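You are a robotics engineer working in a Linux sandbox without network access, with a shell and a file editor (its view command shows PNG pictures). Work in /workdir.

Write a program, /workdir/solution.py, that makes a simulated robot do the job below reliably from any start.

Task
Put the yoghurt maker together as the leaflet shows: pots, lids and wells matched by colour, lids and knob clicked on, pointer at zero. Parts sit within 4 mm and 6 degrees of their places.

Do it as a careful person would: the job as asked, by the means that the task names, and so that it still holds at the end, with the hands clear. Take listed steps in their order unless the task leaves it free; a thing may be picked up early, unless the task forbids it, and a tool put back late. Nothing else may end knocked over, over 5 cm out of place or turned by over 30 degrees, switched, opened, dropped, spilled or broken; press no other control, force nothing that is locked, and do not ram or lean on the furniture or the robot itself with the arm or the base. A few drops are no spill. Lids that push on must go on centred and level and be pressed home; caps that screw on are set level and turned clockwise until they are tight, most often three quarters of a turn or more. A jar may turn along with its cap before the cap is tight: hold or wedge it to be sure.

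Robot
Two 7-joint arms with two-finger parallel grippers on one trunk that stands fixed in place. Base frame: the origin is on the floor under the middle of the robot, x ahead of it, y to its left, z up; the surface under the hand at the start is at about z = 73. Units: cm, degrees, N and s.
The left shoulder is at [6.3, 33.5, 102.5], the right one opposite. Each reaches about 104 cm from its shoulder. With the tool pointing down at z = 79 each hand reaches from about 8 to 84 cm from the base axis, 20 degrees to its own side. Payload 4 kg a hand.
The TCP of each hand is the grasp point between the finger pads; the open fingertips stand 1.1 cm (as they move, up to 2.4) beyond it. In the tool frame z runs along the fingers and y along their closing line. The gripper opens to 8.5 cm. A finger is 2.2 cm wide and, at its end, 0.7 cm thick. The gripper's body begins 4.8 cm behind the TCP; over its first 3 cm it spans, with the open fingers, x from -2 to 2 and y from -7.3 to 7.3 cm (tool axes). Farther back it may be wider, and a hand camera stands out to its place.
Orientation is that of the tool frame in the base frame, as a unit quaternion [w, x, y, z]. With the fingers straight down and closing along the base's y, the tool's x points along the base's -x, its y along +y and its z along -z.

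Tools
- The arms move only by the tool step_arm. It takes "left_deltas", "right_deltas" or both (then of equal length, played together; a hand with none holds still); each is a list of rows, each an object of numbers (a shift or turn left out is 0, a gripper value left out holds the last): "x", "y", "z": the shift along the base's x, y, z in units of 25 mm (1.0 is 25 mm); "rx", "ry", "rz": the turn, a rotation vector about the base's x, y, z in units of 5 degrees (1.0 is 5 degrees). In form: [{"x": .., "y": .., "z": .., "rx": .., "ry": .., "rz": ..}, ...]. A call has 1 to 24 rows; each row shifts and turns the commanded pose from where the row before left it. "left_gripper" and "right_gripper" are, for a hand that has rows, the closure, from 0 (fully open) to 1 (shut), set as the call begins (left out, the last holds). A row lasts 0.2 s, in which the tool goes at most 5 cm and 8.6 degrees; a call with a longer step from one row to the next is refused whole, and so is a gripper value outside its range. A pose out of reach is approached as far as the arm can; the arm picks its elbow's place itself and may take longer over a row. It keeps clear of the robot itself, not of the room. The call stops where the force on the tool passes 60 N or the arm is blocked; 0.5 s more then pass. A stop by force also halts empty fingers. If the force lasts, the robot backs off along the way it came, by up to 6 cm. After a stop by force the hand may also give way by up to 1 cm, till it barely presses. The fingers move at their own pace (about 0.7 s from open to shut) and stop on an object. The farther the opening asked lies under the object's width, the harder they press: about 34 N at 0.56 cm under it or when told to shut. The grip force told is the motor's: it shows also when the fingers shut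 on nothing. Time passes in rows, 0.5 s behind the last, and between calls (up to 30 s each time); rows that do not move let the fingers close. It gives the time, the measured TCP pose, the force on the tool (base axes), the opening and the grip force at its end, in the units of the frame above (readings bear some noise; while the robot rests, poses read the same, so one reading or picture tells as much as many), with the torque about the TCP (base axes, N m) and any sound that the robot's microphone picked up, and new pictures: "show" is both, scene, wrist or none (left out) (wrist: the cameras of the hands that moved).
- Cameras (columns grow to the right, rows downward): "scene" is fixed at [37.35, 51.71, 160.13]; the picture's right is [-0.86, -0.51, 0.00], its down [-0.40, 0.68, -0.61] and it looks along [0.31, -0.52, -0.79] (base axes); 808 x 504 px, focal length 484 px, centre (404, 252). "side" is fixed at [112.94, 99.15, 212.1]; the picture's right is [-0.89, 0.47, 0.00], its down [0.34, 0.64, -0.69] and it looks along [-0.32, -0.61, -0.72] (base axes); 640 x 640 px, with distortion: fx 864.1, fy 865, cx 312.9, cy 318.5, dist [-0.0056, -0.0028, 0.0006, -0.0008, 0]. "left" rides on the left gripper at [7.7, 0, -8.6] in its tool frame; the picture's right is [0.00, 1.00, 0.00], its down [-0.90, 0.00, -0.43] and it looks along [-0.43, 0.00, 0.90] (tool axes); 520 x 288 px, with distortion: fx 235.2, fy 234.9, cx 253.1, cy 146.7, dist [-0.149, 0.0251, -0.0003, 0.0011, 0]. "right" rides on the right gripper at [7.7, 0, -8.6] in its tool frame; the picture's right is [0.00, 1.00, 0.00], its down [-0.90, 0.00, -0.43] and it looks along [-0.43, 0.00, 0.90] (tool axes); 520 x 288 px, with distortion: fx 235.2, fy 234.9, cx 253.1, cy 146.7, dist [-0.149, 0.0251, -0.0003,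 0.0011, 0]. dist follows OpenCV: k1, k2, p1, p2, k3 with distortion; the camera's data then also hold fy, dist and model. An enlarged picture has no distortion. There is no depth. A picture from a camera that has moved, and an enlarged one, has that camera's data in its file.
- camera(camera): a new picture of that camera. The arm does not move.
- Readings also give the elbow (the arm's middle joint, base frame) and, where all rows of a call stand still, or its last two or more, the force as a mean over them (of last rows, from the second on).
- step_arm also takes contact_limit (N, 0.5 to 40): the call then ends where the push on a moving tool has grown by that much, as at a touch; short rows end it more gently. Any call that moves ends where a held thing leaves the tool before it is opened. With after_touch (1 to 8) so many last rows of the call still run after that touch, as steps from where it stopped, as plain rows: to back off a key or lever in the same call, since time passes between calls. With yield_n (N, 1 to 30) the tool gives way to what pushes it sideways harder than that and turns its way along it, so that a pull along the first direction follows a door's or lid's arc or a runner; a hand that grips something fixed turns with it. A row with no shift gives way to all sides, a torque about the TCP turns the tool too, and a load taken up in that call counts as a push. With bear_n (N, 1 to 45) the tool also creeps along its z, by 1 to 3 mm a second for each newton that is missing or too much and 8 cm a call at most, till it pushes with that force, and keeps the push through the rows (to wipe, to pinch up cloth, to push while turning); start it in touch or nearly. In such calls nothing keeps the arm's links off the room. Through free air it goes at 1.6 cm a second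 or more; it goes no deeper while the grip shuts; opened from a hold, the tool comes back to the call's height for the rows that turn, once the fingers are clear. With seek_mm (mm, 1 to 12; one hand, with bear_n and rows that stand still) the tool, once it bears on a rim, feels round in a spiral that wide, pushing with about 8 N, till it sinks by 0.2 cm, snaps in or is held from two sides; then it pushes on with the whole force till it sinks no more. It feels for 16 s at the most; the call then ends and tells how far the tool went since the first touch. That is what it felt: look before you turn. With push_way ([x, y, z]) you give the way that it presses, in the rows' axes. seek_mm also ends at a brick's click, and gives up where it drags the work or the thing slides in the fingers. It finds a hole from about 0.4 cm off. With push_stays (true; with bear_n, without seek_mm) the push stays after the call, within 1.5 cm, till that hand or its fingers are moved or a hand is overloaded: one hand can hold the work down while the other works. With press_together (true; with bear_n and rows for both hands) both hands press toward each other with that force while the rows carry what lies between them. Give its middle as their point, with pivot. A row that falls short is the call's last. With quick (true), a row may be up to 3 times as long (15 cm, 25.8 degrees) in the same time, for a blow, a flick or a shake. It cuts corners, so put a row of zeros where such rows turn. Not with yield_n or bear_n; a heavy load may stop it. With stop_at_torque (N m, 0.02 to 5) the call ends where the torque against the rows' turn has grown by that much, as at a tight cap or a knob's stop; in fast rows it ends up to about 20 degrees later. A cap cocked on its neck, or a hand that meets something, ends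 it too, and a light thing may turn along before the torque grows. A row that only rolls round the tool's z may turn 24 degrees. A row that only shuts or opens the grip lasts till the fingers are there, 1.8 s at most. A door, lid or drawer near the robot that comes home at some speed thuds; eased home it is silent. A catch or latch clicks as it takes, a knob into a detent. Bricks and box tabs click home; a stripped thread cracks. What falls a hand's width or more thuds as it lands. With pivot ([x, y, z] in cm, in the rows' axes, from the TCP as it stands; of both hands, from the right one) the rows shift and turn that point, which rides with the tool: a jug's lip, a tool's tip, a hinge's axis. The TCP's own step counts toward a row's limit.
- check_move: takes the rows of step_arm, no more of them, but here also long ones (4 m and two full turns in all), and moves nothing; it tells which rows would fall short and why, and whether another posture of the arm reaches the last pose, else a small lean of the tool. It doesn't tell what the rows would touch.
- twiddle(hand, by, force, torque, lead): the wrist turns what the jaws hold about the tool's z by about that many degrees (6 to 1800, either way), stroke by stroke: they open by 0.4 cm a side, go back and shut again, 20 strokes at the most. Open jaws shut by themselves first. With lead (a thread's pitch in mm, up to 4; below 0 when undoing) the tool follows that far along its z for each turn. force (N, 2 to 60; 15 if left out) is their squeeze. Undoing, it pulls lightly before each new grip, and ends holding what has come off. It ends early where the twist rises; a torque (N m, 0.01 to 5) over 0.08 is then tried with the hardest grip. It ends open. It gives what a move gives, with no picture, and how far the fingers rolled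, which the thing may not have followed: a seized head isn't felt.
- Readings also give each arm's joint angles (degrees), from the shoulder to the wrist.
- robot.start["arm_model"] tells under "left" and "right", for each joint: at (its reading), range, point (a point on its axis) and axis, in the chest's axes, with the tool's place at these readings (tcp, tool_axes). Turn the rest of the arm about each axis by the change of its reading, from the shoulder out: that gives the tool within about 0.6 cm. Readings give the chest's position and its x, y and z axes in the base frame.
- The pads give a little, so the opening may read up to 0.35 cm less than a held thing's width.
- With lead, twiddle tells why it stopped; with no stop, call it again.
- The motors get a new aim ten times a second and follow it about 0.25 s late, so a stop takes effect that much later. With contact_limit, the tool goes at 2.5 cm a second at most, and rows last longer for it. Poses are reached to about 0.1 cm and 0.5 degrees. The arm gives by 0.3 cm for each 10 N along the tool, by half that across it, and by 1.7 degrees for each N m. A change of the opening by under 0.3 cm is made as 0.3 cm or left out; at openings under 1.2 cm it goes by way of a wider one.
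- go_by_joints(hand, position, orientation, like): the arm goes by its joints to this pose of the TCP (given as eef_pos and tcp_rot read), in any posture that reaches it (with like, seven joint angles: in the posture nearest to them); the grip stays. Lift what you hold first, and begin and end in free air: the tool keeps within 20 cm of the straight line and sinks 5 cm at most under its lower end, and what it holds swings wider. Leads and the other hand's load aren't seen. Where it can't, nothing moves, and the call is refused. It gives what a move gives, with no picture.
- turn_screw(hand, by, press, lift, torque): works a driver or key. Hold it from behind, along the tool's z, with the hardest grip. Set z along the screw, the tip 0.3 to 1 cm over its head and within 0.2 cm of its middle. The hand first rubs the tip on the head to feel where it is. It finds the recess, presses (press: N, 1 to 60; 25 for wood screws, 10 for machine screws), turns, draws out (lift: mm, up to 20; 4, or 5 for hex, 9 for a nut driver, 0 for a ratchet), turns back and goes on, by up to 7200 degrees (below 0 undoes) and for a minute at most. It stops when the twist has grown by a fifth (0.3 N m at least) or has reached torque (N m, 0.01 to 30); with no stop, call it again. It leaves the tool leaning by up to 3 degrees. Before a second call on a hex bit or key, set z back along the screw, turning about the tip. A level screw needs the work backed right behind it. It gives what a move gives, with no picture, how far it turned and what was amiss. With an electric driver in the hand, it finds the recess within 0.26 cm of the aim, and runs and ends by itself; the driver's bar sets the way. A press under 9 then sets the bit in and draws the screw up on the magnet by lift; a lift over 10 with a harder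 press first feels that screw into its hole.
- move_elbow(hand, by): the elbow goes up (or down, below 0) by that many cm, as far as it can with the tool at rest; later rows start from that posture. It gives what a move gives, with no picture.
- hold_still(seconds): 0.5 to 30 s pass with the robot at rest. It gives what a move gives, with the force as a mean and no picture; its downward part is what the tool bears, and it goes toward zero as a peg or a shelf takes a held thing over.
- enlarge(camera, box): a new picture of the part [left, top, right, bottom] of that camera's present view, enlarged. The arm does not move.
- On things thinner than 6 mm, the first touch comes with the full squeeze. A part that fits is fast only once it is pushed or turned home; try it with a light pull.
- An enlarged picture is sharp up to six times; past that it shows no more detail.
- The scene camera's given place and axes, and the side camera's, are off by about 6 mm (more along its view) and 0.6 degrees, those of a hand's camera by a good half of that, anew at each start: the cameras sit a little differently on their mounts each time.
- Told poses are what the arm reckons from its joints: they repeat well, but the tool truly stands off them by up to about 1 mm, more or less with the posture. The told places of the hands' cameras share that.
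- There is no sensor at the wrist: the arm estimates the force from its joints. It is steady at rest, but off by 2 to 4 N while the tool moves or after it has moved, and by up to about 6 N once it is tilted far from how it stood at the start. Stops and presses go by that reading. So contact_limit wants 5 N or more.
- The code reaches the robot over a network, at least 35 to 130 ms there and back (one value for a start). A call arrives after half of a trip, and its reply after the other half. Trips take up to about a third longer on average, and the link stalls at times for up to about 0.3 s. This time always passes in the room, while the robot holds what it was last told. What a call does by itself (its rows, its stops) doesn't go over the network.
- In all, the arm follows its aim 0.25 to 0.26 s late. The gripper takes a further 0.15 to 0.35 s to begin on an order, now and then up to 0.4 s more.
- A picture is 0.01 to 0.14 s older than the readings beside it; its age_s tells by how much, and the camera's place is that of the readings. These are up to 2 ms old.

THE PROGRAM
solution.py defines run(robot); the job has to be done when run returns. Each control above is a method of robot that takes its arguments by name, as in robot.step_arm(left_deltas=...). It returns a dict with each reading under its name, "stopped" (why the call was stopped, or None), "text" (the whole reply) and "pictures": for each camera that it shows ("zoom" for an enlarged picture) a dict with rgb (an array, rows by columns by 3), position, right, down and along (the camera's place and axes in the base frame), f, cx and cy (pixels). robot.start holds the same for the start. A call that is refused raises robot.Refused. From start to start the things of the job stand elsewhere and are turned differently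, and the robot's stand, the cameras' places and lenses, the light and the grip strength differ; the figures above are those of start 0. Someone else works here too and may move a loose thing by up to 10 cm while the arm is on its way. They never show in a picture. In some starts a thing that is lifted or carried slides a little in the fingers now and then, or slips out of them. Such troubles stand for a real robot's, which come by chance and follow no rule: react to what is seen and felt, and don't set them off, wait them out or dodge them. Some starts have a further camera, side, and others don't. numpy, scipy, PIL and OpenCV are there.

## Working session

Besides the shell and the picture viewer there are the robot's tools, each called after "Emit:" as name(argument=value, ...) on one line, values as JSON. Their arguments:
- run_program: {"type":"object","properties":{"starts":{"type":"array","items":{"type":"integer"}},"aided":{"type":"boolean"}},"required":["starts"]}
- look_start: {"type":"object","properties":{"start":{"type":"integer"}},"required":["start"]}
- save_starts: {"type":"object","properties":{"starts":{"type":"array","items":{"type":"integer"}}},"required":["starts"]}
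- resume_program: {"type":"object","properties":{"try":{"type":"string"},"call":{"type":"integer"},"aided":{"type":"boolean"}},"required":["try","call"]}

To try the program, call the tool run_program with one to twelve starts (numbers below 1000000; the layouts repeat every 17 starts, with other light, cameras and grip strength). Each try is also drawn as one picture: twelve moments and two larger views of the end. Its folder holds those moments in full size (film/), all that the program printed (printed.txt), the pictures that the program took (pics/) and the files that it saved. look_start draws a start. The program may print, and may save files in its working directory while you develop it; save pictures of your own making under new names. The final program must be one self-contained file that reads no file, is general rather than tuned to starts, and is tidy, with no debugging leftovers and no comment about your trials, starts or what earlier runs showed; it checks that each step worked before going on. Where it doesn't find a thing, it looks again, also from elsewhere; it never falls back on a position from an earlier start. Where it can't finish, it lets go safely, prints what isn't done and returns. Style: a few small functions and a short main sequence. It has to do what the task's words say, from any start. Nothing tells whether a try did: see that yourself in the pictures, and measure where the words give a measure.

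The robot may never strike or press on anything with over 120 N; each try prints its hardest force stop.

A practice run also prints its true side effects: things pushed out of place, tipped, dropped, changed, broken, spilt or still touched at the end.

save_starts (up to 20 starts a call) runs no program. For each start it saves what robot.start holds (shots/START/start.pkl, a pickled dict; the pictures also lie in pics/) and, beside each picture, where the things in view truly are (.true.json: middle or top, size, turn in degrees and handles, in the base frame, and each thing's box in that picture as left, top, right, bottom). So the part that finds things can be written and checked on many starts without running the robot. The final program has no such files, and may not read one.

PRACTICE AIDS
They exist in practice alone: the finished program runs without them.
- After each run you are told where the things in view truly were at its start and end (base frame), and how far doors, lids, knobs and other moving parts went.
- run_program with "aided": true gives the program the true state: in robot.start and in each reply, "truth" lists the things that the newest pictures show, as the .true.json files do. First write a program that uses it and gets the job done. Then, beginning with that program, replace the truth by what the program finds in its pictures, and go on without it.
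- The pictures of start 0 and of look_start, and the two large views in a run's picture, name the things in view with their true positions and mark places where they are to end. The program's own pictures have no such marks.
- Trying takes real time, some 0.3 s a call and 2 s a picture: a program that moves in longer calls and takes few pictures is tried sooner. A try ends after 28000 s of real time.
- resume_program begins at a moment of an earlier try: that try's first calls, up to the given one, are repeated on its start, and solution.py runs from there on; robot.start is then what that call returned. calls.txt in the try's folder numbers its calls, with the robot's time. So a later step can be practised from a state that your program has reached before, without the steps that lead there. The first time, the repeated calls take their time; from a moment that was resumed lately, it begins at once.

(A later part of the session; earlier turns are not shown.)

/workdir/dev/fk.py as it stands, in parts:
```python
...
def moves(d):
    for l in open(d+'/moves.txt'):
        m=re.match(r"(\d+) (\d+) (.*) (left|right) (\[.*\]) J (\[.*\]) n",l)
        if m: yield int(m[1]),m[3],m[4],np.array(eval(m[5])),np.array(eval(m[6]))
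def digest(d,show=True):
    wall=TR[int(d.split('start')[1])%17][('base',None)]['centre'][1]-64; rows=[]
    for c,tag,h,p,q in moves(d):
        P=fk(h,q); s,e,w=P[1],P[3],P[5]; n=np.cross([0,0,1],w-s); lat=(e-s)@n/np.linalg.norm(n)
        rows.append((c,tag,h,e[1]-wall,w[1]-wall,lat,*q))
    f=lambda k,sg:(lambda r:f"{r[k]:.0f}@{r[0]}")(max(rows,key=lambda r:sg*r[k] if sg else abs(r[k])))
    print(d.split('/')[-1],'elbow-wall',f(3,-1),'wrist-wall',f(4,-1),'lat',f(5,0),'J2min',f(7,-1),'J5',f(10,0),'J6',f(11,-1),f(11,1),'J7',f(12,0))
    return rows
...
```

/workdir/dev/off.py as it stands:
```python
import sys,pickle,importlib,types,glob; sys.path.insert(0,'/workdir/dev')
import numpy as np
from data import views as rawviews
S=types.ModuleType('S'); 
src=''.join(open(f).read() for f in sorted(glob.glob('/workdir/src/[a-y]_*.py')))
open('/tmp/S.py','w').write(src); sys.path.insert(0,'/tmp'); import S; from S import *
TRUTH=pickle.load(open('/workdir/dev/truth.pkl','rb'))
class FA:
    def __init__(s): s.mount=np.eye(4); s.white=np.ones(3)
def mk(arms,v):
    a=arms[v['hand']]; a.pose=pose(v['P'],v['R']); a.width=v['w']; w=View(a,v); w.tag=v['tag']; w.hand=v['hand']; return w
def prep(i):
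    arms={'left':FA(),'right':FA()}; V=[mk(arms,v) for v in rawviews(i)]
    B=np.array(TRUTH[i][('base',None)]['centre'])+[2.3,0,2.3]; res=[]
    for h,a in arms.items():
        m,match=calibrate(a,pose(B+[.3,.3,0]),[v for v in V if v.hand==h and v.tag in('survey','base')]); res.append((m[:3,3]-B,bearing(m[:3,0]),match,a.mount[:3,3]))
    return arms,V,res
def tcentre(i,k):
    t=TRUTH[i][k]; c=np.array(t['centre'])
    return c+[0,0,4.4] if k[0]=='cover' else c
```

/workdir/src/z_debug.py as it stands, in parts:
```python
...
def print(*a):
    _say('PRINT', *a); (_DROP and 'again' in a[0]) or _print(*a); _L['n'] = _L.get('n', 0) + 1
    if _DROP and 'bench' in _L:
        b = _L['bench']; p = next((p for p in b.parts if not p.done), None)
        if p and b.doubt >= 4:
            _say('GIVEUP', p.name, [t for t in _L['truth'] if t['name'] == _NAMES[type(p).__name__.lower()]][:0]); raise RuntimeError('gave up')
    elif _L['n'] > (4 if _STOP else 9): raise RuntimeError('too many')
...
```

```bash
cd /workdir && cat src/f_steps.py src/z_debug.py
```

```text
# ---------------------------------------------------------------- the steps

def scan(bench, arm):
    """Pictures of this arm's side of the table; after setbacks they are taken from elsewhere."""
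    bench.use(arm)
    arm.rise()
    arm.grip(8.5)
    views, side, shift = [], np.sign(arm.shoulder[1]), bench.random.uniform(0, min(3 * bench.doubt, 6), 3)
    for x, y, lean in ((46, 40, 0), (61, 40, 25), (61, 20, 25), (61, 0, 25), (46, 0, 10), (46, 20, 0)):
        arm.travel(pose(shift * [1, -side, 0] + (x, side * y, 104), frame(heading(0) * lean, 5 * side * shift[2])), 3)
        views.append(arm.look())
    return views


def learn_maker(bench):
    """Finds the maker and tunes both hand cameras on its wells; gives the pictures of the table."""
    table, found = [], []
    for arm in bench.arms:
        views = scan(bench, arm)
        table += views
        maker, close = find_maker(table), []
        centre = maker[:3, 3]
        out, reach = bearing(centre - arm.shoulder), np.linalg.norm((centre - arm.shoulder)[:2])
        for aside, roll, distance in ((-20, -45, 22), (0, -85, 11), (0, 85, 11), (20, 45, 22)):
            axes = frame(heading(out) * np.interp(reach, [40, 85], [0, 40]) + heading(out + 90) * aside, out + roll)
            arm.travel(pose(centre - distance * axes[:, 2], axes), 3)
            close.append(arm.look(centre, 10))
        found.append(calibrate(arm, maker, views + close))
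    bench.maker = pose(np.mean(found, 0)[:3, 3]) @ spin(bearing(np.mean(found, 0)[:3, 0]))
    return table


def recheck_maker(bench):
    """Notes where the maker stands if it has been shifted; gives the pictures of the table."""
    views = [view for arm in sorted(bench.arms, key=lambda arm: arm is not bench.busy) for view in scan(bench, arm)]
    with contextlib.suppress(Setback):
        maker = find_maker(views)
        if np.linalg.norm((maker - bench.maker) @ [*SHAFT, 1]) > .3:
            bench.maker = maker
    return views


def survey(bench):
    """Looks over the whole table and finds the maker and all parts that aren't seated yet."""
    views = learn_maker(bench) if bench.maker is None else recheck_maker(bench)
    x, y, _ = np.moveaxis(local(bench.maker, GRID), -1, 0)
    region, options = (x > EDGE - 2) & (np.abs(y) < -WALL) & ((x < LEAFLET[0] + 3) | (y < 0) | (y > 30)), []
    for part in bench.parts:
        if part.done or part.clicked:
            part.pose = bench.seats(part)[0]
            continue
        for match, T in [*part.search(views, region), (.3, part.pose)]:
            if match > .2 and T is not None:
                misses = sum(np.linalg.norm(T[:3, 3] - spot) < 2 for spot in part.misses)
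                options.append(((match + .15 * isinstance(part, Lid)) / 2 ** misses, part, T))
        part.pose = None
    for _, part, T in sorted(options, key=score, reverse=True):
        if part.pose is None and not any(part.clashes(T, other) for other in bench.parts):
            part.pose = T


def inspect(bench, part):
    """Looks closely at the part from two sides and renews its pose."""
    if part.pose is None:
        raise Setback('it is not in sight')
    arm, tools = bench.plan_looks(part)
    bench.use(arm)
    views = []
    for tool in sorted(tools, key=arm.miss):
        arm.travel(tool, 2)
        if arm.width < 8:
            arm.grip(8.5)
        views.append(arm.look(part.pose[:3, 3], 16 if isinstance(part, Cover) else 1.5 * part.radius + 2.5))
    match, T = part.measure(views)
    if match < .3:
        part.lose('it is not where it was')
    part.pose = T


def pick(bench, arm, part, tool):
    """Takes a last look from just above the part and grips it."""
    bench.use(arm)
    arm.travel(tool, .4)
    arm.grip(part.opening)
    hover = raised(tool, 3.3 + part.half)
    if arm.lower(hover):
        raise Setback('something is in the way')
    arm.settle(hover, .2)
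    view = arm.look(part.pose[:3, 3], part.radius + 3)
    match, T = part.fit_edges(part.pose, [view], basis_in(part.pose, np.eye(3)[:2]))
    if match < .3 - .1 * bench.doubt or np.linalg.norm((T - part.pose)[:3, 3]) > .7:
        part.lose('it has moved')
    if arm.lower(tool) and arm.miss(tool) > .5:
        raise Setback('the fingers met something')
    arm.settle(tool, .15)
    arm.grip(0)
    if abs(arm.width - 2 * part.radius + .05) > .35:
        arm.grip(part.opening)
        part.lose('the grip missed it')
    held = np.linalg.inv(arm.pose) @ part.pose
    axis = held[:3, 2]
    arm.held = pose(held[:3, 3] * [1, 0, 1], swing(axis, axis * [1, 0, 1]) @ held[:3, :3])
    arm.part, arm.clicked = part, part.clicked


def let_go(arm):
    part = arm.part
    part.pose = arm.pose @ arm.held
    arm.grip(part.opening)
    arm.rise()
    part.clicked = arm.clicked and part.snaps


def click_on(arm):
    """Presses the held part home, if it is one that clicks, and lets go."""
    for force in (25, 28):
        if arm.part.snaps and not arm.clicked:
            arm.press(force)
    let_go(arm)


def seat(bench, arm):
    """Lowers the held part into its seat and feels for the seat where it catches."""
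    part, tool = arm.part, bench.plan_place(arm, bench.seats(arm.part))
    arm.travel(tool, .3)
    if not arm.lower(raised(tool, 3)):
        arm.settle(raised(tool, 3))
        if not arm.lower(raised(tool, -1.5)):
            if part.under:
                part.under.done = False
            raise Setback('there is nothing under it')
    for options in ({}, {'seek_mm': 6}, {'seek_mm': 6}):
        if part.slack < (arm.pose - tool)[2, 3] < 2.6 and not arm.clicked:
            arm.press(10, **options)
    if (arm.pose - tool)[2, 3] > part.slack + .3 and not arm.clicked:
        raise Setback('it does not go into its seat')
    click_on(arm)


def set_aside(bench, arm):
    """Sets the held part down on a free spot, upright if the grip allows."""
    rests, costs = bench.rests(arm.part)
    tool = bench.plan_place(arm, rests @ np.linalg.inv(square_up(arm.held, np.eye(3)[1])) @ arm.held, costs)
    arm.travel(tool, .3)
    arm.lower(raised(tool, -1))
    if (arm.pose - tool)[2, 3] > 1:
        raise Setback('the spot is not free')
    let_go(arm)


def touch(bench, part, spot, depth):
    """Lowers the shut fingertips on the spot, or this far past it; gives the arm and how far it went past."""
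    arm, tool = bench.plan_touch(part, spot)
    bench.use(arm)
    arm.travel(tool, .15)
    arm.grip(0)
    arm.lower(raised(tool, -depth), stride=.2)
    return arm, (tool - arm.pose)[2, 3]


def drag(bench, part):
    """Drags the part with the fingertips toward the side with the most room."""
    centre, ways = part.pose[:3, 3], heading(np.arange(0, 360, 15))
    paths = centre * [1, 1, 0] + (BOARD + .5) * UP + ways[:, None] * np.arange(1, 7)[:, None]
    room = np.minimum(bench.room(paths, part), 5) - .1 * np.linalg.norm(paths - bench.maker[:3, 3], axis=2)
    way, rise = ways[room.sum(1).argmax()], centre[2] - part.lowest(centre, part.pose[:3, 2])
    arm, _ = touch(bench, part, centre - .5 * part.radius * way + rise * UP, 1 + rise)
    arm.press(6, [{'x': .1 * float(way[0]), 'y': .1 * float(way[1])}] * 18, yield_n=12)
    arm.rise()


def transfer(bench, part):
    """Takes the part to its seat, or first to a spot where it can be gripped better."""
    try:
        arm, tool, direct = bench.plan_grip(part, bench.seats(part)[0])
    except Setback:
        drag(bench, part)
        raise
    pick(bench, arm, part, tool)
    (seat if direct else set_aside)(bench, arm)


def dial(bench, knob, twist):
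    """Turns the knob on its shaft toward zero."""
    goal = knob.pose @ spin(np.clip(-twist, -45, 45))
    arm, tool, _ = bench.plan_grip(knob, goal)
    pick(bench, arm, knob, tool)
    arm.move(goal @ np.linalg.inv(arm.held))
    click_on(arm)


def press_home(bench, part):
    """Presses a part that lies on its seat home with the shut fingertips; tells whether it clicked."""
    arm, past = touch(bench, part, apply(part.pose, part.half * UP), 1)
    arm.clicked = False
    if abs(past) > .8:
        raise Setback('the fingertips did not meet it')
    for force in (30, 40, 40):
        if not arm.clicked:
            arm.press(force)
    arm.rise()
    part.clicked = arm.clicked
    return part.clicked


def recover(bench):
    """Frees the hands: sets down what they hold, if need be right where they are."""
    for arm in bench.arms:
        for _ in range(3):
            with contextlib.suppress(Setback):
                if arm.part:
                    set_aside(bench, arm)
        with contextlib.suppress(Setback, arm.robot.Refused):
            if arm.part:
                arm.lower(raised(arm.pose, TABLE - arm.pose[2, 3]))
                let_go(arm)
            arm.rise()
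            arm.unwind()


def advance(bench, part):
    """Looks at the part and takes it a step nearer to its seat; it is done once a look shows it seated."""
    inspect(bench, part)
    placed, twist = bench.misfit(part)
    if placed and abs(twist) < 4 and part.clicked == part.snaps:
        part.pose, part.done, bench.doubt = bench.seats(part)[0], True, 0
    elif placed and abs(twist) >= 4 and part.snaps:
        dial(bench, part, twist)
    elif part.clicked:
        raise Setback('it is not seen where it clicked')
    elif not (placed and part.snaps and press_home(bench, part)):
        transfer(bench, part)


def run(robot):
    bench, rounds, lost = Bench(robot), collections.Counter(), True
    while (part := next((part for part in bench.parts if not part.done), None)) and rounds[part] < 12:
        rounds[part] += 1
        try:
            if lost or part.pose is None:
                survey(bench)
            lost = False
            advance(bench, part)
        except (Setback, robot.Refused) as reason:
            print(f'{part.name}: {reason}; looking again')
            lost, bench.doubt = True, bench.doubt + 1
            recover(bench)
    for arm in bench.arms:
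        arm.move(arm.home)
    missing = [part.name for part in bench.parts if not part.done]
    print('Not done: ' + ', '.join(missing) if missing else 'The yoghurt maker is put together.')


# ======================= dev logging =======================
import pickle as _pk, time as _time, traceback as _tb
_L = dict(views=[], events=[], truth=[], out=[], tag='start', clock=0, ncall=0, T={})
_NAMES = {'pot': 'yoghurt pot', 'lid': 'pot lid', 'knob': 'timer knob', 'cover': 'clear cover'}
_print = print
_DROP = 0
_STOP = None
_RNG = np.random.default_rng()
def _say(*a):
    _L['out'].append(f"[{_L['ncall']:3d} {_L['clock']:5.0f}] " + ' '.join(str(x) for x in a))
def print(*a):
    _say('PRINT', *a); (_DROP and 'again' in a[0]) or _print(*a); _L['n'] = _L.get('n', 0) + 1
    if _DROP and 'bench' in _L:
        b = _L['bench']; p = next((p for p in b.parts if not p.done), None)
        if p and b.doubt >= 4:
            _say('GIVEUP', p.name, [t for t in _L['truth'] if t['name'] == _NAMES[type(p).__name__.lower()]][:0]); raise RuntimeError('gave up')
    elif _L['n'] > (4 if _STOP else 9): raise RuntimeError('too many')
def _r(v, n=2): return np.round(np.asarray(v, float), n).tolist()
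def _err(part, T):
    c = T[:3, 3] - (4.4 * T[:3, 2] if isinstance(part, Cover) else 0)
    ts = [t for t in _L['truth'] if t['name'] == _NAMES[type(part).__name__.lower()]]
    if not ts: return f'at {_r(c,1)} tilt {angle(T[:3,2],UP):.0f}'
    t = min(ts, key=lambda t: np.linalg.norm(c - t['centre']))
    s = f"at {_r(c,1)} err {_r(c - t['centre'])} tilt {angle(T[:3,2],UP):.1f}/{t['tilt']}"
    if isinstance(part, Knob): s += f" yawerr {wrap(bearing(T[:3,0]) - t['yaw'] - 180):.1f}"
    if isinstance(part, Cover): s += f" yawerr {wrap(2 * (bearing(T[:3,1]) - t['yaw'])) / 2:.1f}"
    return s
class _Robot:
    def __init__(s, robot): s._r, s.start, s.Refused = robot, robot.start, robot.Refused
    def __getattr__(s, name):
        f = getattr(s._r, name)
        def call(**k):
            _L['ncall'] += 1
            if name == 'step_arm' and _DROP and _L['tag'][0] == 'seat' and _L.get('drop') is not None and 'contact_limit' not in k and 'bear_n' not in k:
                h = 'left' if 'left_deltas' in k else 'right'; rows = k[h + '_deltas']
                if _L['drop'] < len(rows):
                    n = _L['drop']; _L['drop'] = None
                    if n: f(**{h + '_deltas': rows[:n]})
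                    r = f(**{h + '_deltas': rows[n:n + 3], h + '_gripper': .1}); _say('DROP', _L['tag'][1], r[h + '_eef_pos'], r['text'].count('thud'))
                    k = {h + '_deltas': [{}], h + '_gripper': 1.0}
                else: _L['drop'] -= len(rows)
            r = f(**k); _L['clock'] = r.get('clock', _L['clock'])
            if r.get('pictures') and 'truth' in r: _L['truth'] = r['truth']
            if name in ('move_elbow', 'go_by_joints'): _L.setdefault('moves', []).append(f"{_L['ncall']} {name} {k['hand']} {r[k['hand'] + '_joint angles']}")
            if name == 'step_arm':
                h = 'left' if 'left_deltas' in k else 'right'
                heard = [l for l in r['text'].splitlines() if l.startswith('heard') or 'since the first touch' in l]
                _L.setdefault('moves', []).append(f"{_L['ncall']} {_L['clock']:.0f} {_L['tag']} {h} {r[h + '_eef_pos']} J {r[h + '_joint angles']} n {len(k[h + '_deltas'])}")
                if r['stopped'] or heard or 'bear_n' in k:
                    _say('     ', h, {a: b for a, b in k.items() if a in ('bear_n', 'contact_limit', 'seek_mm')}, r[h + '_eef_pos'], 'w', r[h + '_grip_width'], 'F', _r(r[h + '_contact_force'], 0), heard, (r['stopped'] or '').split(': ')[-1][:40])
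            return r
        return call
_look = Arm.look
def _look2(self, target=None, size=0):
    v = _look(self, target, size)
    _L['views'].append(dict(v.picture, tag=_L['tag'], hand=self.name, P=self.pose[:3, 3], R=self.pose[:3, :3], w=self.width, truth=_L['truth'], mount=self.mount, white=self.white, target=target, call=_L['ncall'], held=self.held if self.part else None,
                            poses={p.name: p.pose for p in _L['bench'].parts}, maker=_L['bench'].maker))
    return v
Arm.look = _look2
_binit = Bench.__init__
def _binit2(self, robot):
    _binit(self, robot); _L['bench'] = self
Bench.__init__ = _binit2
def _wrapm(cls, name):
    f = getattr(cls, name)
    def g(self, *a):
        r = f(self, *a); _L['best'] = max(_L.get('best', 0), r[0]); return r
    setattr(cls, name, g)
_wrapm(Part, 'refine'); _wrapm(Cover, 'refine')
def _wrapf(cls):
    f = cls.fit_edges
    def g(self, T, *a):
        r = f(self, T, *a)
        if _L['tag'][0] == 'pick': _L['best'] = r[0]; _L['shift'] = _r((r[1] - T)[:2, 3])
        return r
    cls.fit_edges = g
_wrapf(Part); _wrapf(Pot)
def _wrap(name, after):
    f = globals()[name]
    def g(*a):
        part = next((x for x in a if isinstance(x, Part)), None) or next((x.part for x in a if isinstance(x, Arm)), None)
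        old = _L['tag']; _L['tag'] = (name, part.name if part else None); _L['best'] = 0; t = _time.process_time()
        arm = next((x for x in a if isinstance(x, Arm)), None); before = arm.held if arm else None
        if name == 'seat': _L['drop'] = int(_RNG.integers(1, 13)) if _RNG.uniform() < _DROP and not _L['bench'].doubt else None
        try: r = f(*a)
        except Exception as e:
            _say(name, part.name if part else '', 'RAISED', repr(e), f"best {_L['best']:.2f}"); raise
        finally: _L['tag'] = old
        _say(name, part.name if part else '', after(part, arm, before, r), f"best {_L['best']:.2f} cpu {_time.process_time() - t:.1f}")
        return r
    globals()[name] = g
_wrap('learn_maker', lambda p, a, b, r: f"maker {_r(_L['bench'].maker[:3,3])} yaw {bearing(_L['bench'].maker[:3,0]):.2f} mounts {[_r(x.mount[:3,3]) for x in _L['bench'].arms]}")
_wrap('survey', lambda p, a, b, r: '; '.join(f"{q.name} {None if q.pose is None else (_r(q.pose[:3,3],1), round(float(angle(q.pose[:3,2],UP))))}" for q in _L['bench'].parts if not q.done) + f" maker {_r(_L['bench'].maker[:3,3])}")
_wrap('inspect', lambda p, a, b, r: _err(p, p.pose) + f" seat {_r(p.pose[:3,3] - _L['bench'].seats(p)[0][:3,3]) if np.linalg.norm(p.pose[:3,3] - _L['bench'].seats(p)[0][:3,3]) < 3 else ''}")
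_wrap('pick', lambda p, a, b, r: _err(p, p.pose) + f" w {a.width} shift {_L.get('shift')}")
for _n in ('seat', 'set_aside', 'press_home', 'dial'): _wrap(_n, lambda p, a, b, r: f"{_r(p.pose[:3,3] - _L['bench'].seats(p)[0][:3,3])} clicked {p.clicked}")
_wrap('drag', lambda p, a, b, r: '')
_pg = Bench.plan_grip
def _pg2(self, part, goal):
    t = _time.process_time(); arm, tool, direct = _pg(self, part, goal); lean, yaw = lean_and_yaw(tool)
    _say('plan', part.name, arm.name, 'direct' if direct else 'ASIDE', 'lean', _r(lean[:2], 0), 'yaw', round(float(yaw)), f'cpu {_time.process_time() - t:.1f}')
    return arm, tool, direct
Bench.plan_grip = _pg2
_adv = advance
def advance(bench, part):
    _adv(bench, part)
    if part.done and part.name == _STOP: raise RuntimeError('stop')
_run = run
def run(robot):
    if 'right' not in robot.start.get('pictures', {}):
        robot.start['pictures'] = {h: robot.camera(camera=h)['pictures'][h] for h in ('left', 'right')}
    try: _run(_Robot(robot))
    except Exception: _say(_tb.format_exc()); _print(_tb.format_exc()[-100:])
    finally:
        open('log.txt', 'w').write('\n'.join(_L['out']) + '\n')
        open('moves.txt', 'w').write('\n'.join(_L.get('moves', [])) + '\n')
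        for v in _L['views']: v['rgb'] = cv2.imencode('.png', v['rgb'])[1]
        _pk.dump(_L['views'], open('views.pkl', 'wb'))
```

```bash
cd /workdir && ls; ls runs 2>/dev/null | tail; cat dev/fk.py; cat dev/lg.py; cat dev/cross.py; cat dev/plantest.py
```

```text
dev
pics
runs
shots
solution.py
src
start0
025_start59
025_start60
025_start61
025_start62
026_start50
027_start50
028_start50
029_start39
030_start45
031_start49
import pickle,re,glob,sys,numpy as np
from scipy.spatial.transform import Rotation as Ro
S0=pickle.load(open('/workdir/shots/0/start.pkl','rb')); TR=pickle.load(open('/workdir/dev/truth.pkl','rb'))
def fk(hand,q):
    m=S0['arm_model'][hand]; P=np.array([*m['point'],m['tcp']],float); A=np.array(m['axis'],float)
    for i in range(7):
        R=Ro.from_rotvec(A[i]*(q[i]-m['at'][i]),degrees=True); P[i+1:]=R.apply(P[i+1:]-P[i])+P[i]
        if i<6: A[i+1:]=R.apply(A[i+1:])
    return P+S0['chest position']
def moves(d):
    for l in open(d+'/moves.txt'):
        m=re.match(r"(\d+) (\d+) (.*) (left|right) (\[.*\]) J (\[.*\]) n",l)
        if m: yield int(m[1]),m[3],m[4],np.array(eval(m[5])),np.array(eval(m[6]))
def digest(d,show=True):
    wall=TR[int(d.split('start')[1])%17][('base',None)]['centre'][1]-64; rows=[]
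    for c,tag,h,p,q in moves(d):
        P=fk(h,q); s,e,w=P[1],P[3],P[5]; n=np.cross([0,0,1],w-s); lat=(e-s)@n/np.linalg.norm(n)
        rows.append((c,tag,h,e[1]-wall,w[1]-wall,lat,*q))
    f=lambda k,sg:(lambda r:f"{r[k]:.0f}@{r[0]}")(max(rows,key=lambda r:sg*r[k] if sg else abs(r[k])))
    print(d.split('/')[-1],'elbow-wall',f(3,-1),'wrist-wall',f(4,-1),'lat',f(5,0),'J2min',f(7,-1),'J5',f(10,0),'J6',f(11,-1),f(11,1),'J7',f(12,0))
    return rows
if __name__=='__main__':
    for d in sorted(glob.glob(f'/workdir/runs/{sys.argv[1]}*')): digest(d)
import sys,re,glob
# lg.py RUN [pattern]: compact view of the logs of one run_program call
import numpy as np
for d in sorted(glob.glob(f'/workdir/runs/{sys.argv[1]}*')):
    try: L=open(d+'/log.txt').read().splitlines()
    except Exception: print(d,'no log'); continue
    print('==',d.split('/')[-1],L[-1][:60])
    for l in L:
        show=False
        if len(sys.argv)>2: show=re.search(sys.argv[2],l)
        else:
            if re.search('RAISED|ASIDE|set_aside|press_home|blocked|Error|File|pop|thud|fell|left the',l): show=True
            if 'survey' in l and 'None' in l: show=True; l=l[:14]+' survey missing '+str(re.findall(r'([a-z ]+) None',l))
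            m=re.search(r'best (\d\.\d+)',l)
            if m and re.search('inspect|pick',l) and float(m.group(1))<.42: show=True
            if re.search(r'\] (inspect|pick|check_grip)',l):
                for e in re.findall(r'err (\[.*?\]) tilt ([\d.]+)/(\d+)',l):
                    if np.abs(eval(e[0])).max()>.3 or abs(float(e[1])-float(e[2]))>5: show=True
                for e in re.findall(r'yawerr (-?[\d.]+)',l):
                    if abs(float(e))>2.5: show=True
        if show: print(re.sub(r' cpu [\d.]+','',l)[:250])
    print('   seeks',sum('seek_mm' in l for l in L),'snaps',sum('snap' in l for l in L))
import sys,re,glob,numpy as np
for d in sorted(sum([glob.glob(f'/workdir/runs/{a}*') for a in sys.argv[1:]],[])):
    best=(99,); last={}
    for l in open(d+'/moves.txt'):
        m=re.search(r"^(\d+) \d+ (.*) (left|right) (\[.*?\]) J",l)
        if not m: continue
        h=m.group(3); p=np.array(eval(m.group(4))); o=last.get('left' if h=='right' else 'right')
        if o is not None and h in last:
            for t in np.linspace(0,1,8):
                q=last[h]*(1-t)+p*t; best=min(best,(round(float(np.linalg.norm((q-o)[:2])),1),m.group(1),m.group(2),h,np.round(q).tolist(),np.round(o).tolist()))
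        last[h]=p
    if best[0]<27: print(d.split('/')[-1],best)
import sys,time; sys.path.insert(0,'/workdir/dev')
from off import *
from multiprocessing import Pool
class R: pass
AX={(0,'yellow pot'):(0,-1,0),(11,'yellow pot'):(0,-1,0),(8,'green pot'):(1,-.14,0),(8,'purple pot'):(1,0,0),(15,'red pot'):(1,0,0),(5,'green pot'):(.26,0,.97),(13,'green pot'):(.34,0,.94),(16,'red pot'):(.33,0,.95),(10,'purple lid'):(0,-.45,.89),(4,'knob'):(-.67,0,.74)}
for j in (7,8,13,14): AX[(j,'knob')]=(-1,0,0)
def bench(i):
    r=R(); r.start=pickle.load(open(f'/workdir/shots/{i}/start.pkl','rb')); b=Bench(r); TT=TRUTH[i]
    b.maker=pose(np.array(TT[('base',None)]['centre'])+[2.3,0,2.3]); b.busy=b.arms[0]
    for p in b.parts:
        kind=type(p).__name__.lower(); k=(kind,p.paint if p.paint in PAINTS else None); t=TT[k]
        p.pose=pose(tcentre(i,k),swing(UP,unit(np.array(AX.get((i,p.name),UP),float)))@turn(UP*(t['yaw']+(180 if kind=='knob' else 90))))
    return b
def go(i):
    b=bench(i); s=f'{i}:'
    t0=time.process_time()
    for p in b.parts:
        for n in range(4):
            b.busy=b.plan_looks(p)[0]
            try: arm,tool,direct=b.plan_grip(p,b.seats(p)[0])
            except Setback as e: s+=f' {p.name} FAIL;'; break
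            b.busy=arm
            c1=b.cost(arm,tool[None],p)[0]; arm.part=p; arm.held=np.linalg.inv(tool)@p.pose
            if direct: t2=b.plan_place(arm,b.seats(p))
            else:
                rests,costs=b.rests(p); t2=b.plan_place(arm,rests@np.linalg.inv(square_up(arm.held,np.eye(3)[1]))@arm.held,costs)
            T=t2@arm.held; c2=b.cost(arm,t2[None],p)[0]; arm.part=None
            a1,a2=angle(tool[:3,2],-UP),angle(t2[:3,2],-UP)
            if a1>21 or a2>21 or c1+c2>14 or not direct: s+=f' {p.name} {arm.name[0]} {a1:.0f}/{a2:.0f} c{c1:.0f}/{c2:.0f}'+('' if direct else f' ASIDE{T[:3,3].round(0).tolist()} ax{T[:3,2].round(1).tolist()}')+';'
            p.pose=T
            if direct: break
        p.pose=b.seats(p)[0]; p.done=True
    print(s,'%.0fs'%(time.process_time()-t0),flush=True)
if __name__=='__main__': Pool(2).map(go,[int(a) for a in sys.argv[1:]] or range(17))
```

```bash
cd /workdir && python - <<'E'
import sys; sys.path.insert(0,'dev')
from fk import *
d='runs/029_start39'
rows=digest(d)
mv=list(moves(d))
for r,m in zip(rows,mv):
    if r[2]=='right': print(r[0],r[1][:28],np.round(m[3]).tolist(),'ew %.0f ww %.0f lat %.0f'%r[3:6],np.round(r[6:]).astype(int).tolist())
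E
grep -n "move_elbow" runs/029_start39/moves.txt
```

```text
029_start39 elbow-wall 5@120 wrist-wall 11@24 lat -13@120 J2min 14@25 J5 -57@176 J6 24@16 95@115 J7 -144@112
1 ('learn_maker', None) [61.0, -5.0, 89.0] ew 33 ww 47 lat -1 [27, 44, -2, 70, 4, 59, -19]
2 ('learn_maker', None) [46.0, -40.0, 104.0] ew 19 ww 14 lat 0 [-7, 14, 4, 92, -1, 74, 11]
4 ('learn_maker', None) [61.0, -40.0, 104.0] ew 18 ww 13 lat 0 [-8, 18, 2, 92, -7, 46, 14]
6 ('learn_maker', None) [61.0, -20.0, 104.0] ew 25 ww 34 lat 0 [20, 20, 3, 89, 8, 48, -21]
8 ('learn_maker', None) [61.0, -0.0, 104.0] ew 35 ww 53 lat 1 [40, 32, 4, 69, 14, 60, -42]
10 ('learn_maker', None) [46.0, -0.0, 104.0] ew 32 ww 54 lat -0 [44, 24, 0, 78, 7, 71, -46]
12 ('learn_maker', None) [46.0, -20.0, 104.0] ew 24 ww 33 lat 0 [20, 16, 3, 89, -1, 75, -17]
14 ('learn_maker', None) [51.0, 10.0, 97.0] ew 41 ww 63 lat 3 [65, 33, 12, 87, 32, 43, -84]
16 ('learn_maker', None) [59.0, 7.0, 89.0] ew 36 ww 52 lat -1 [36, 40, -2, 87, 4, 24, -88]
18 ('learn_maker', None) [59.0, 7.0, 89.0] ew 27 ww 52 lat -12 [14, 47, -41, 86, 55, 36, 44]
21 ('learn_maker', None) [60.0, -2.0, 97.0] ew 16 ww 35 lat -12 [-9, 40, -44, 86, 1, 38, 60]
24 ('learn_maker', None) [45.0, -42.0, 103.0] ew 20 ww 11 lat 3 [2, 14, 20, 94, -5, 73, 18]
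84 ('survey', None) [45.0, -42.0, 103.0] ew 20 ww 12 lat 2 [2, 14, 19, 94, -5, 73, 18]
85 ('survey', None) [48.0, -38.0, 104.0] ew 22 ww 16 lat 3 [8, 16, 19, 89, -5, 76, 1]
87 ('survey', None) [63.0, -37.0, 104.0] ew 21 ww 16 lat 3 [6, 20, 17, 89, -12, 47, 4]
89 ('survey', None) [63.0, -18.0, 104.0] ew 29 ww 36 lat 3 [32, 23, 18, 85, 0, 49, -27]
91 ('survey', None) [63.0, 2.0, 104.0] ew 39 ww 56 lat 4 [49, 37, 21, 62, 2, 62, -46]
93 ('survey', None) [48.0, 3.0, 104.0] ew 36 ww 56 lat 3 [54, 28, 17, 72, -2, 73, -51]
95 ('survey', None) [48.0, -18.0, 104.0] ew 28 ww 36 lat 3 [34, 20, 20, 84, -6, 77, -25]
97 ('inspect', 'green lid') [57.0, -13.0, 91.0] ew 22 ww 26 lat -1 [5, 34, -2, 93, -36, 49, 44]
99 ('inspect', 'green lid') [51.0, -1.0, 90.0] ew 50 ww 62 lat 12 [79, 45, 42, 91, 8, 47, -25]
102 ('pick', 'green lid') [58.0, -5.0, 89.0] ew 42 ww 63 lat -2 [39, 56, -6, 54, 31, 87, 56]
103 ('pick', 'green lid') [58.0, -5.0, 89.0] ew 42 ww 63 lat -2 [39, 56, -6, 54, 31, 87, 56]
104 ('pick', 'green lid') [58.0, -5.0, 83.0] ew 43 ww 63 lat -2 [40, 60, -5, 57, 32, 80, 52]
106 ('pick', 'green lid') [58.0, -5.0, 79.0] ew 44 ww 63 lat -2 [39, 63, -5, 59, 32, 76, 50]
107 ('pick', 'green lid') [58.0, -5.0, 79.0] ew 44 ww 63 lat -2 [39, 63, -5, 58, 32, 76, 50]
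108 ('set_aside', 'green lid') [58.0, -5.0, 89.0] ew 42 ww 63 lat -2 [39, 56, -6, 54, 31, 87, 56]
109 ('set_aside', 'green lid') [51.0, -15.0, 90.0] ew 53 ww 64 lat 10 [61, 62, 37, 65, 13, 91, -91]
110 ('set_aside', 'green lid') [50.0, -17.0, 90.0] ew 55 ww 64 lat 13 [66, 66, 47, 68, 8, 90, -120]
112 ('set_aside', 'green lid') [49.0, -17.0, 78.0] ew 51 ww 64 lat 4 [52, 72, 14, 66, 27, 89, -144]
113 ('set_aside', 'green lid') [49.0, -17.0, 78.0] ew 51 ww 64 lat 4 [52, 71, 14, 66, 27, 88, -144]
114 ('set_aside', 'green lid') [49.0, -17.0, 78.0] ew 51 ww 64 lat 4 [52, 72, 15, 66, 27, 89, -144]
115 ('set_aside', 'green lid') [49.0, -17.0, 89.0] ew 49 ww 64 lat 5 [53, 61, 17, 68, 29, 95, -138]
116 ('inspect', 'green lid') [44.0, -12.0, 91.0] ew 34 ww 55 lat -4 [40, 32, -14, 102, 43, 65, -59]
117 ('inspect', 'green lid') [44.0, -12.0, 91.0] ew 34 ww 55 lat -4 [40, 32, -14, 102, 43, 65, -59]
119 ('inspect', 'green lid') [47.0, -25.0, 92.0] ew 5 ww 16 lat -13 [-46, 30, -54, 115, 1, 35, 18]
120 ('survey', None) [47.0, -25.0, 92.0] ew 5 ww 16 lat -13 [-46, 30, -54, 115, 1, 35, 18]
121 ('survey', None) [47.0, -35.0, 104.0] ew 13 ww 18 lat -7 [-32, 19, -39, 90, 12, 76, -10]
123 ('survey', None) [62.0, -35.0, 104.0] ew 12 ww 18 lat -7 [-29, 23, -37, 89, 20, 49, -14]
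125 ('survey', None) [62.0, -16.0, 104.0] ew 20 ww 38 lat -7 [1, 26, -33, 84, 32, 55, -44]
127 ('survey', None) [62.0, 4.0, 104.0] ew 33 ww 58 lat -6 [28, 40, -29, 59, 39, 70, -58]
129 ('survey', None) [47.0, 4.0, 104.0] ew 31 ww 58 lat -8 [28, 33, -35, 68, 27, 79, -62]
131 ('survey', None) [47.0, -15.0, 104.0] ew 19 ww 38 lat -7 [-2, 24, -38, 83, 15, 78, -38]
133 ('survey', None) [45.0, -42.0, 103.0] ew 13 ww 12 lat -5 [-38, 17, -33, 93, 10, 73, 3]
153 ('pick', 'green lid') [49.0, -21.0, 89.0] ew 28 ww 52 lat -12 [16, 50, -38, 84, 52, 94, 24]
155 ('pick', 'green lid') [49.0, -21.0, 89.0] ew 33 ww 52 lat -5 [26, 46, -17, 85, 41, 84, 32]
156 ('pick', 'green lid') [49.0, -21.0, 81.0] ew 35 ww 52 lat -6 [28, 53, -15, 88, 43, 76, 26]
158 ('pick', 'green lid') [49.0, -21.0, 77.0] ew 37 ww 52 lat -5 [28, 57, -14, 88, 44, 72, 24]
159 ('pick', 'green lid') [49.0, -21.0, 77.0] ew 37 ww 52 lat -5 [28, 57, -14, 88, 44, 72, 24]
160 ('set_aside', 'green lid') [49.0, -21.0, 89.0] ew 33 ww 52 lat -5 [27, 45, -16, 85, 40, 84, 32]
161 ('set_aside', 'green lid') [50.0, -14.0, 90.0] ew 50 ww 63 lat 8 [58, 57, 30, 69, 15, 89, -128]
162 ('set_aside', 'green lid') [50.0, -15.0, 78.0] ew 53 ww 62 lat 9 [57, 68, 28, 70, 12, 79, -133]
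163 ('set_aside', 'green lid') [50.0, -15.0, 78.0] ew 53 ww 63 lat 9 [58, 68, 29, 70, 12, 80, -134]
164 ('set_aside', 'green lid') [50.0, -15.0, 78.0] ew 53 ww 63 lat 9 [58, 68, 29, 70, 12, 80, -134]
165 ('set_aside', 'green lid') [50.0, -15.0, 89.0] ew 51 ww 63 lat 9 [58, 58, 31, 69, 14, 88, -128]
166 ('inspect', 'green lid') [44.0, -10.0, 91.0] ew 38 ww 56 lat 0 [53, 31, 3, 100, 34, 60, -50]
167 ('inspect', 'green lid') [44.0, -10.0, 91.0] ew 38 ww 56 lat 0 [53, 31, 3, 101, 34, 60, -50]
169 ('inspect', 'green lid') [48.0, -24.0, 92.0] ew 7 ww 16 lat -11 [-40, 29, -44, 113, -12, 37, 31]
172 ('pick', 'green lid') [49.0, -18.0, 89.0] ew 17 ww 16 lat -1 [-7, 34, -2, 107, -49, 55, -50]
173 ('pick', 'green lid') [49.0, -18.0, 89.0] ew 17 ww 16 lat -1 [-7, 34, -2, 107, -49, 55, -50]
174 ('pick', 'green lid') [49.0, -18.0, 82.0] ew 16 ww 16 lat -2 [-9, 42, -4, 110, -54, 48, -41]
176 ('pick', 'green lid') [49.0, -18.0, 78.0] ew 15 ww 16 lat -2 [-10, 47, -5, 110, -57, 43, -35]
177 ('pick', 'green lid') [49.0, -18.0, 78.0] ew 15 ww 16 lat -2 [-10, 47, -5, 110, -57, 43, -35]
178 ('set_aside', 'green lid') [49.0, -18.0, 90.0] ew 17 ww 16 lat -1 [-7, 32, -1, 107, -48, 56, -52]
179 ('set_aside', 'green lid') [71.0, -12.0, 89.0] ew 9 ww 18 lat -10 [-16, 66, -38, 55, -17, 64, 89]
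180 ('set_aside', 'green lid') [72.0, -12.0, 89.0] ew 9 ww 18 lat -10 [-16, 68, -39, 52, -16, 66, 95]
182 ('set_aside', 'green lid') [72.0, -11.0, 77.0] ew 14 ww 18 lat -5 [-8, 73, -16, 53, -40, 64, 114]
183 ('set_aside', 'green lid') [72.0, -11.0, 77.0] ew 14 ww 18 lat -5 [-8, 74, -16, 53, -40, 63, 115]
184 ('set_aside', 'green lid') [72.0, -11.0, 77.0] ew 14 ww 18 lat -5 [-8, 74, -16, 53, -40, 63, 115]
185 ('set_aside', 'green lid') [72.0, -11.0, 89.0] ew 15 ww 18 lat -5 [-8, 64, -17, 53, -38, 70, 106]
186 ('inspect', 'green lid') [71.0, -17.0, 90.0] ew 24 ww 24 lat 2 [6, 54, 10, 53, -34, 74, 28]
187 ('inspect', 'green lid') [71.0, -17.0, 90.0] ew 24 ww 24 lat 2 [6, 54, 10, 53, -34, 74, 28]
189 ('inspect', 'green lid') [64.0, -7.0, 89.0] ew 48 ww 53 lat 13 [63, 48, 45, 87, -5, 36, -12]
192 ('pick', 'green lid') [72.0, -10.0, 89.0] ew 29 ww 43 lat -3 [18, 48, -9, 66, 19, 49, -33]
193 ('pick', 'green lid') [72.0, -10.0, 89.0] ew 29 ww 43 lat -3 [18, 48, -9, 66, 19, 49, -33]
194 ('pick', 'green lid') [72.0, -10.0, 81.0] ew 31 ww 43 lat -2 [19, 54, -7, 71, 20, 39, -36]
196 ('pick', 'green lid') [72.0, -10.0, 77.0] ew 32 ww 43 lat -2 [20, 57, -5, 72, 21, 35, -37]
197 ('pick', 'green lid') [72.0, -10.0, 77.0] ew 32 ww 43 lat -2 [19, 57, -5, 72, 21, 35, -37]
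198 ('seat', 'green lid') [72.0, -10.0, 89.0] ew 29 ww 43 lat -3 [18, 48, -9, 66, 19, 49, -33]
199 ('seat', 'green lid') [67.0, 2.0, 89.0] ew 29 ww 49 lat -7 [16, 52, -26, 63, 20, 50, 3]
200 ('seat', 'green lid') [67.0, 2.0, 88.0] ew 29 ww 49 lat -7 [16, 52, -26, 64, 21, 49, 3]
201 ('seat', 'green lid') [67.0, 2.0, 88.0] ew 29 ww 49 lat -7 [16, 52, -26, 63, 21, 49, 3]
202 ('seat', 'green lid') [67.0, 2.0, 85.0] ew 29 ww 49 lat -7 [16, 54, -25, 66, 21, 45, 3]
203 ('seat', 'green lid') [68.0, 3.0, 85.0] ew 29 ww 49 lat -7 [16, 54, -25, 67, 22, 43, 3]
204 ('seat', 'green lid') [68.0, 3.0, 84.0] ew 29 ww 49 lat -7 [16, 54, -25, 67, 22, 42, 2]
205 ('seat', 'green lid') [68.0, 3.0, 84.0] ew 29 ww 48 lat -7 [16, 54, -25, 67, 22, 42, 2]
206 ('seat', 'green lid') [67.0, 2.0, 87.0] ew 29 ww 48 lat -7 [16, 53, -25, 65, 20, 47, 3]
207 ('inspect', 'green lid') [67.0, 2.0, 89.0] ew 29 ww 48 lat -7 [16, 51, -26, 64, 20, 49, 4]
208 ('inspect', 'green lid') [67.0, -5.0, 97.0] ew 19 ww 34 lat -9 [-2, 51, -37, 58, 3, 64, 10]
210 ('inspect', 'green lid') [67.0, -5.0, 97.0] ew 22 ww 34 lat -5 [3, 48, -22, 58, -11, 64, 17]
212 ('inspect', 'green lid') [58.0, 6.0, 95.0] ew 46 ww 66 lat 4 [63, 44, 18, 74, 31, 54, -37]
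11:19 move_elbow right [24.9, 41.6, -20.6, 86.6, 31.0, 27.4, 60.5]
13:22 move_elbow right [7.7, 33.9, -14.4, 86.6, -30.3, 41.9, 83.9]
24:42 move_elbow left [27.7, 33.2, 10.0, 94.8, -10.7, 33.3, -75.6]
30:53 move_elbow left [-9.2, 34.2, -12.3, 90.5, -33.0, 44.5, 41.8]
59:100 move_elbow right [65.4, 39.9, 17.8, 90.2, 30.3, 51.5, -43.3]
68:111 move_elbow right [51.9, 59.7, 15.5, 67.8, 29.4, 96.2, -137.3]
93:150 move_elbow left [83.9, 43.0, 22.0, 85.4, 22.8, 37.7, -33.3]
96:154 move_elbow right [26.4, 45.5, -16.7, 84.9, 40.7, 84.4, 32.2]
110:170 move_elbow right [-25.1, 24.2, -23.0, 113.8, -29.3, 41.0, 47.3]
119:181 move_elbow right [-8.0, 63.4, -16.1, 52.5, -38.2, 70.4, 105.2]
127:190 move_elbow right [40.6, 41.6, 4.4, 85.6, 40.8, 42.7, -47.0]
144:209 move_elbow right [3.5, 47.7, -22.1, 58.3, -10.6, 64.4, 17.3]
```

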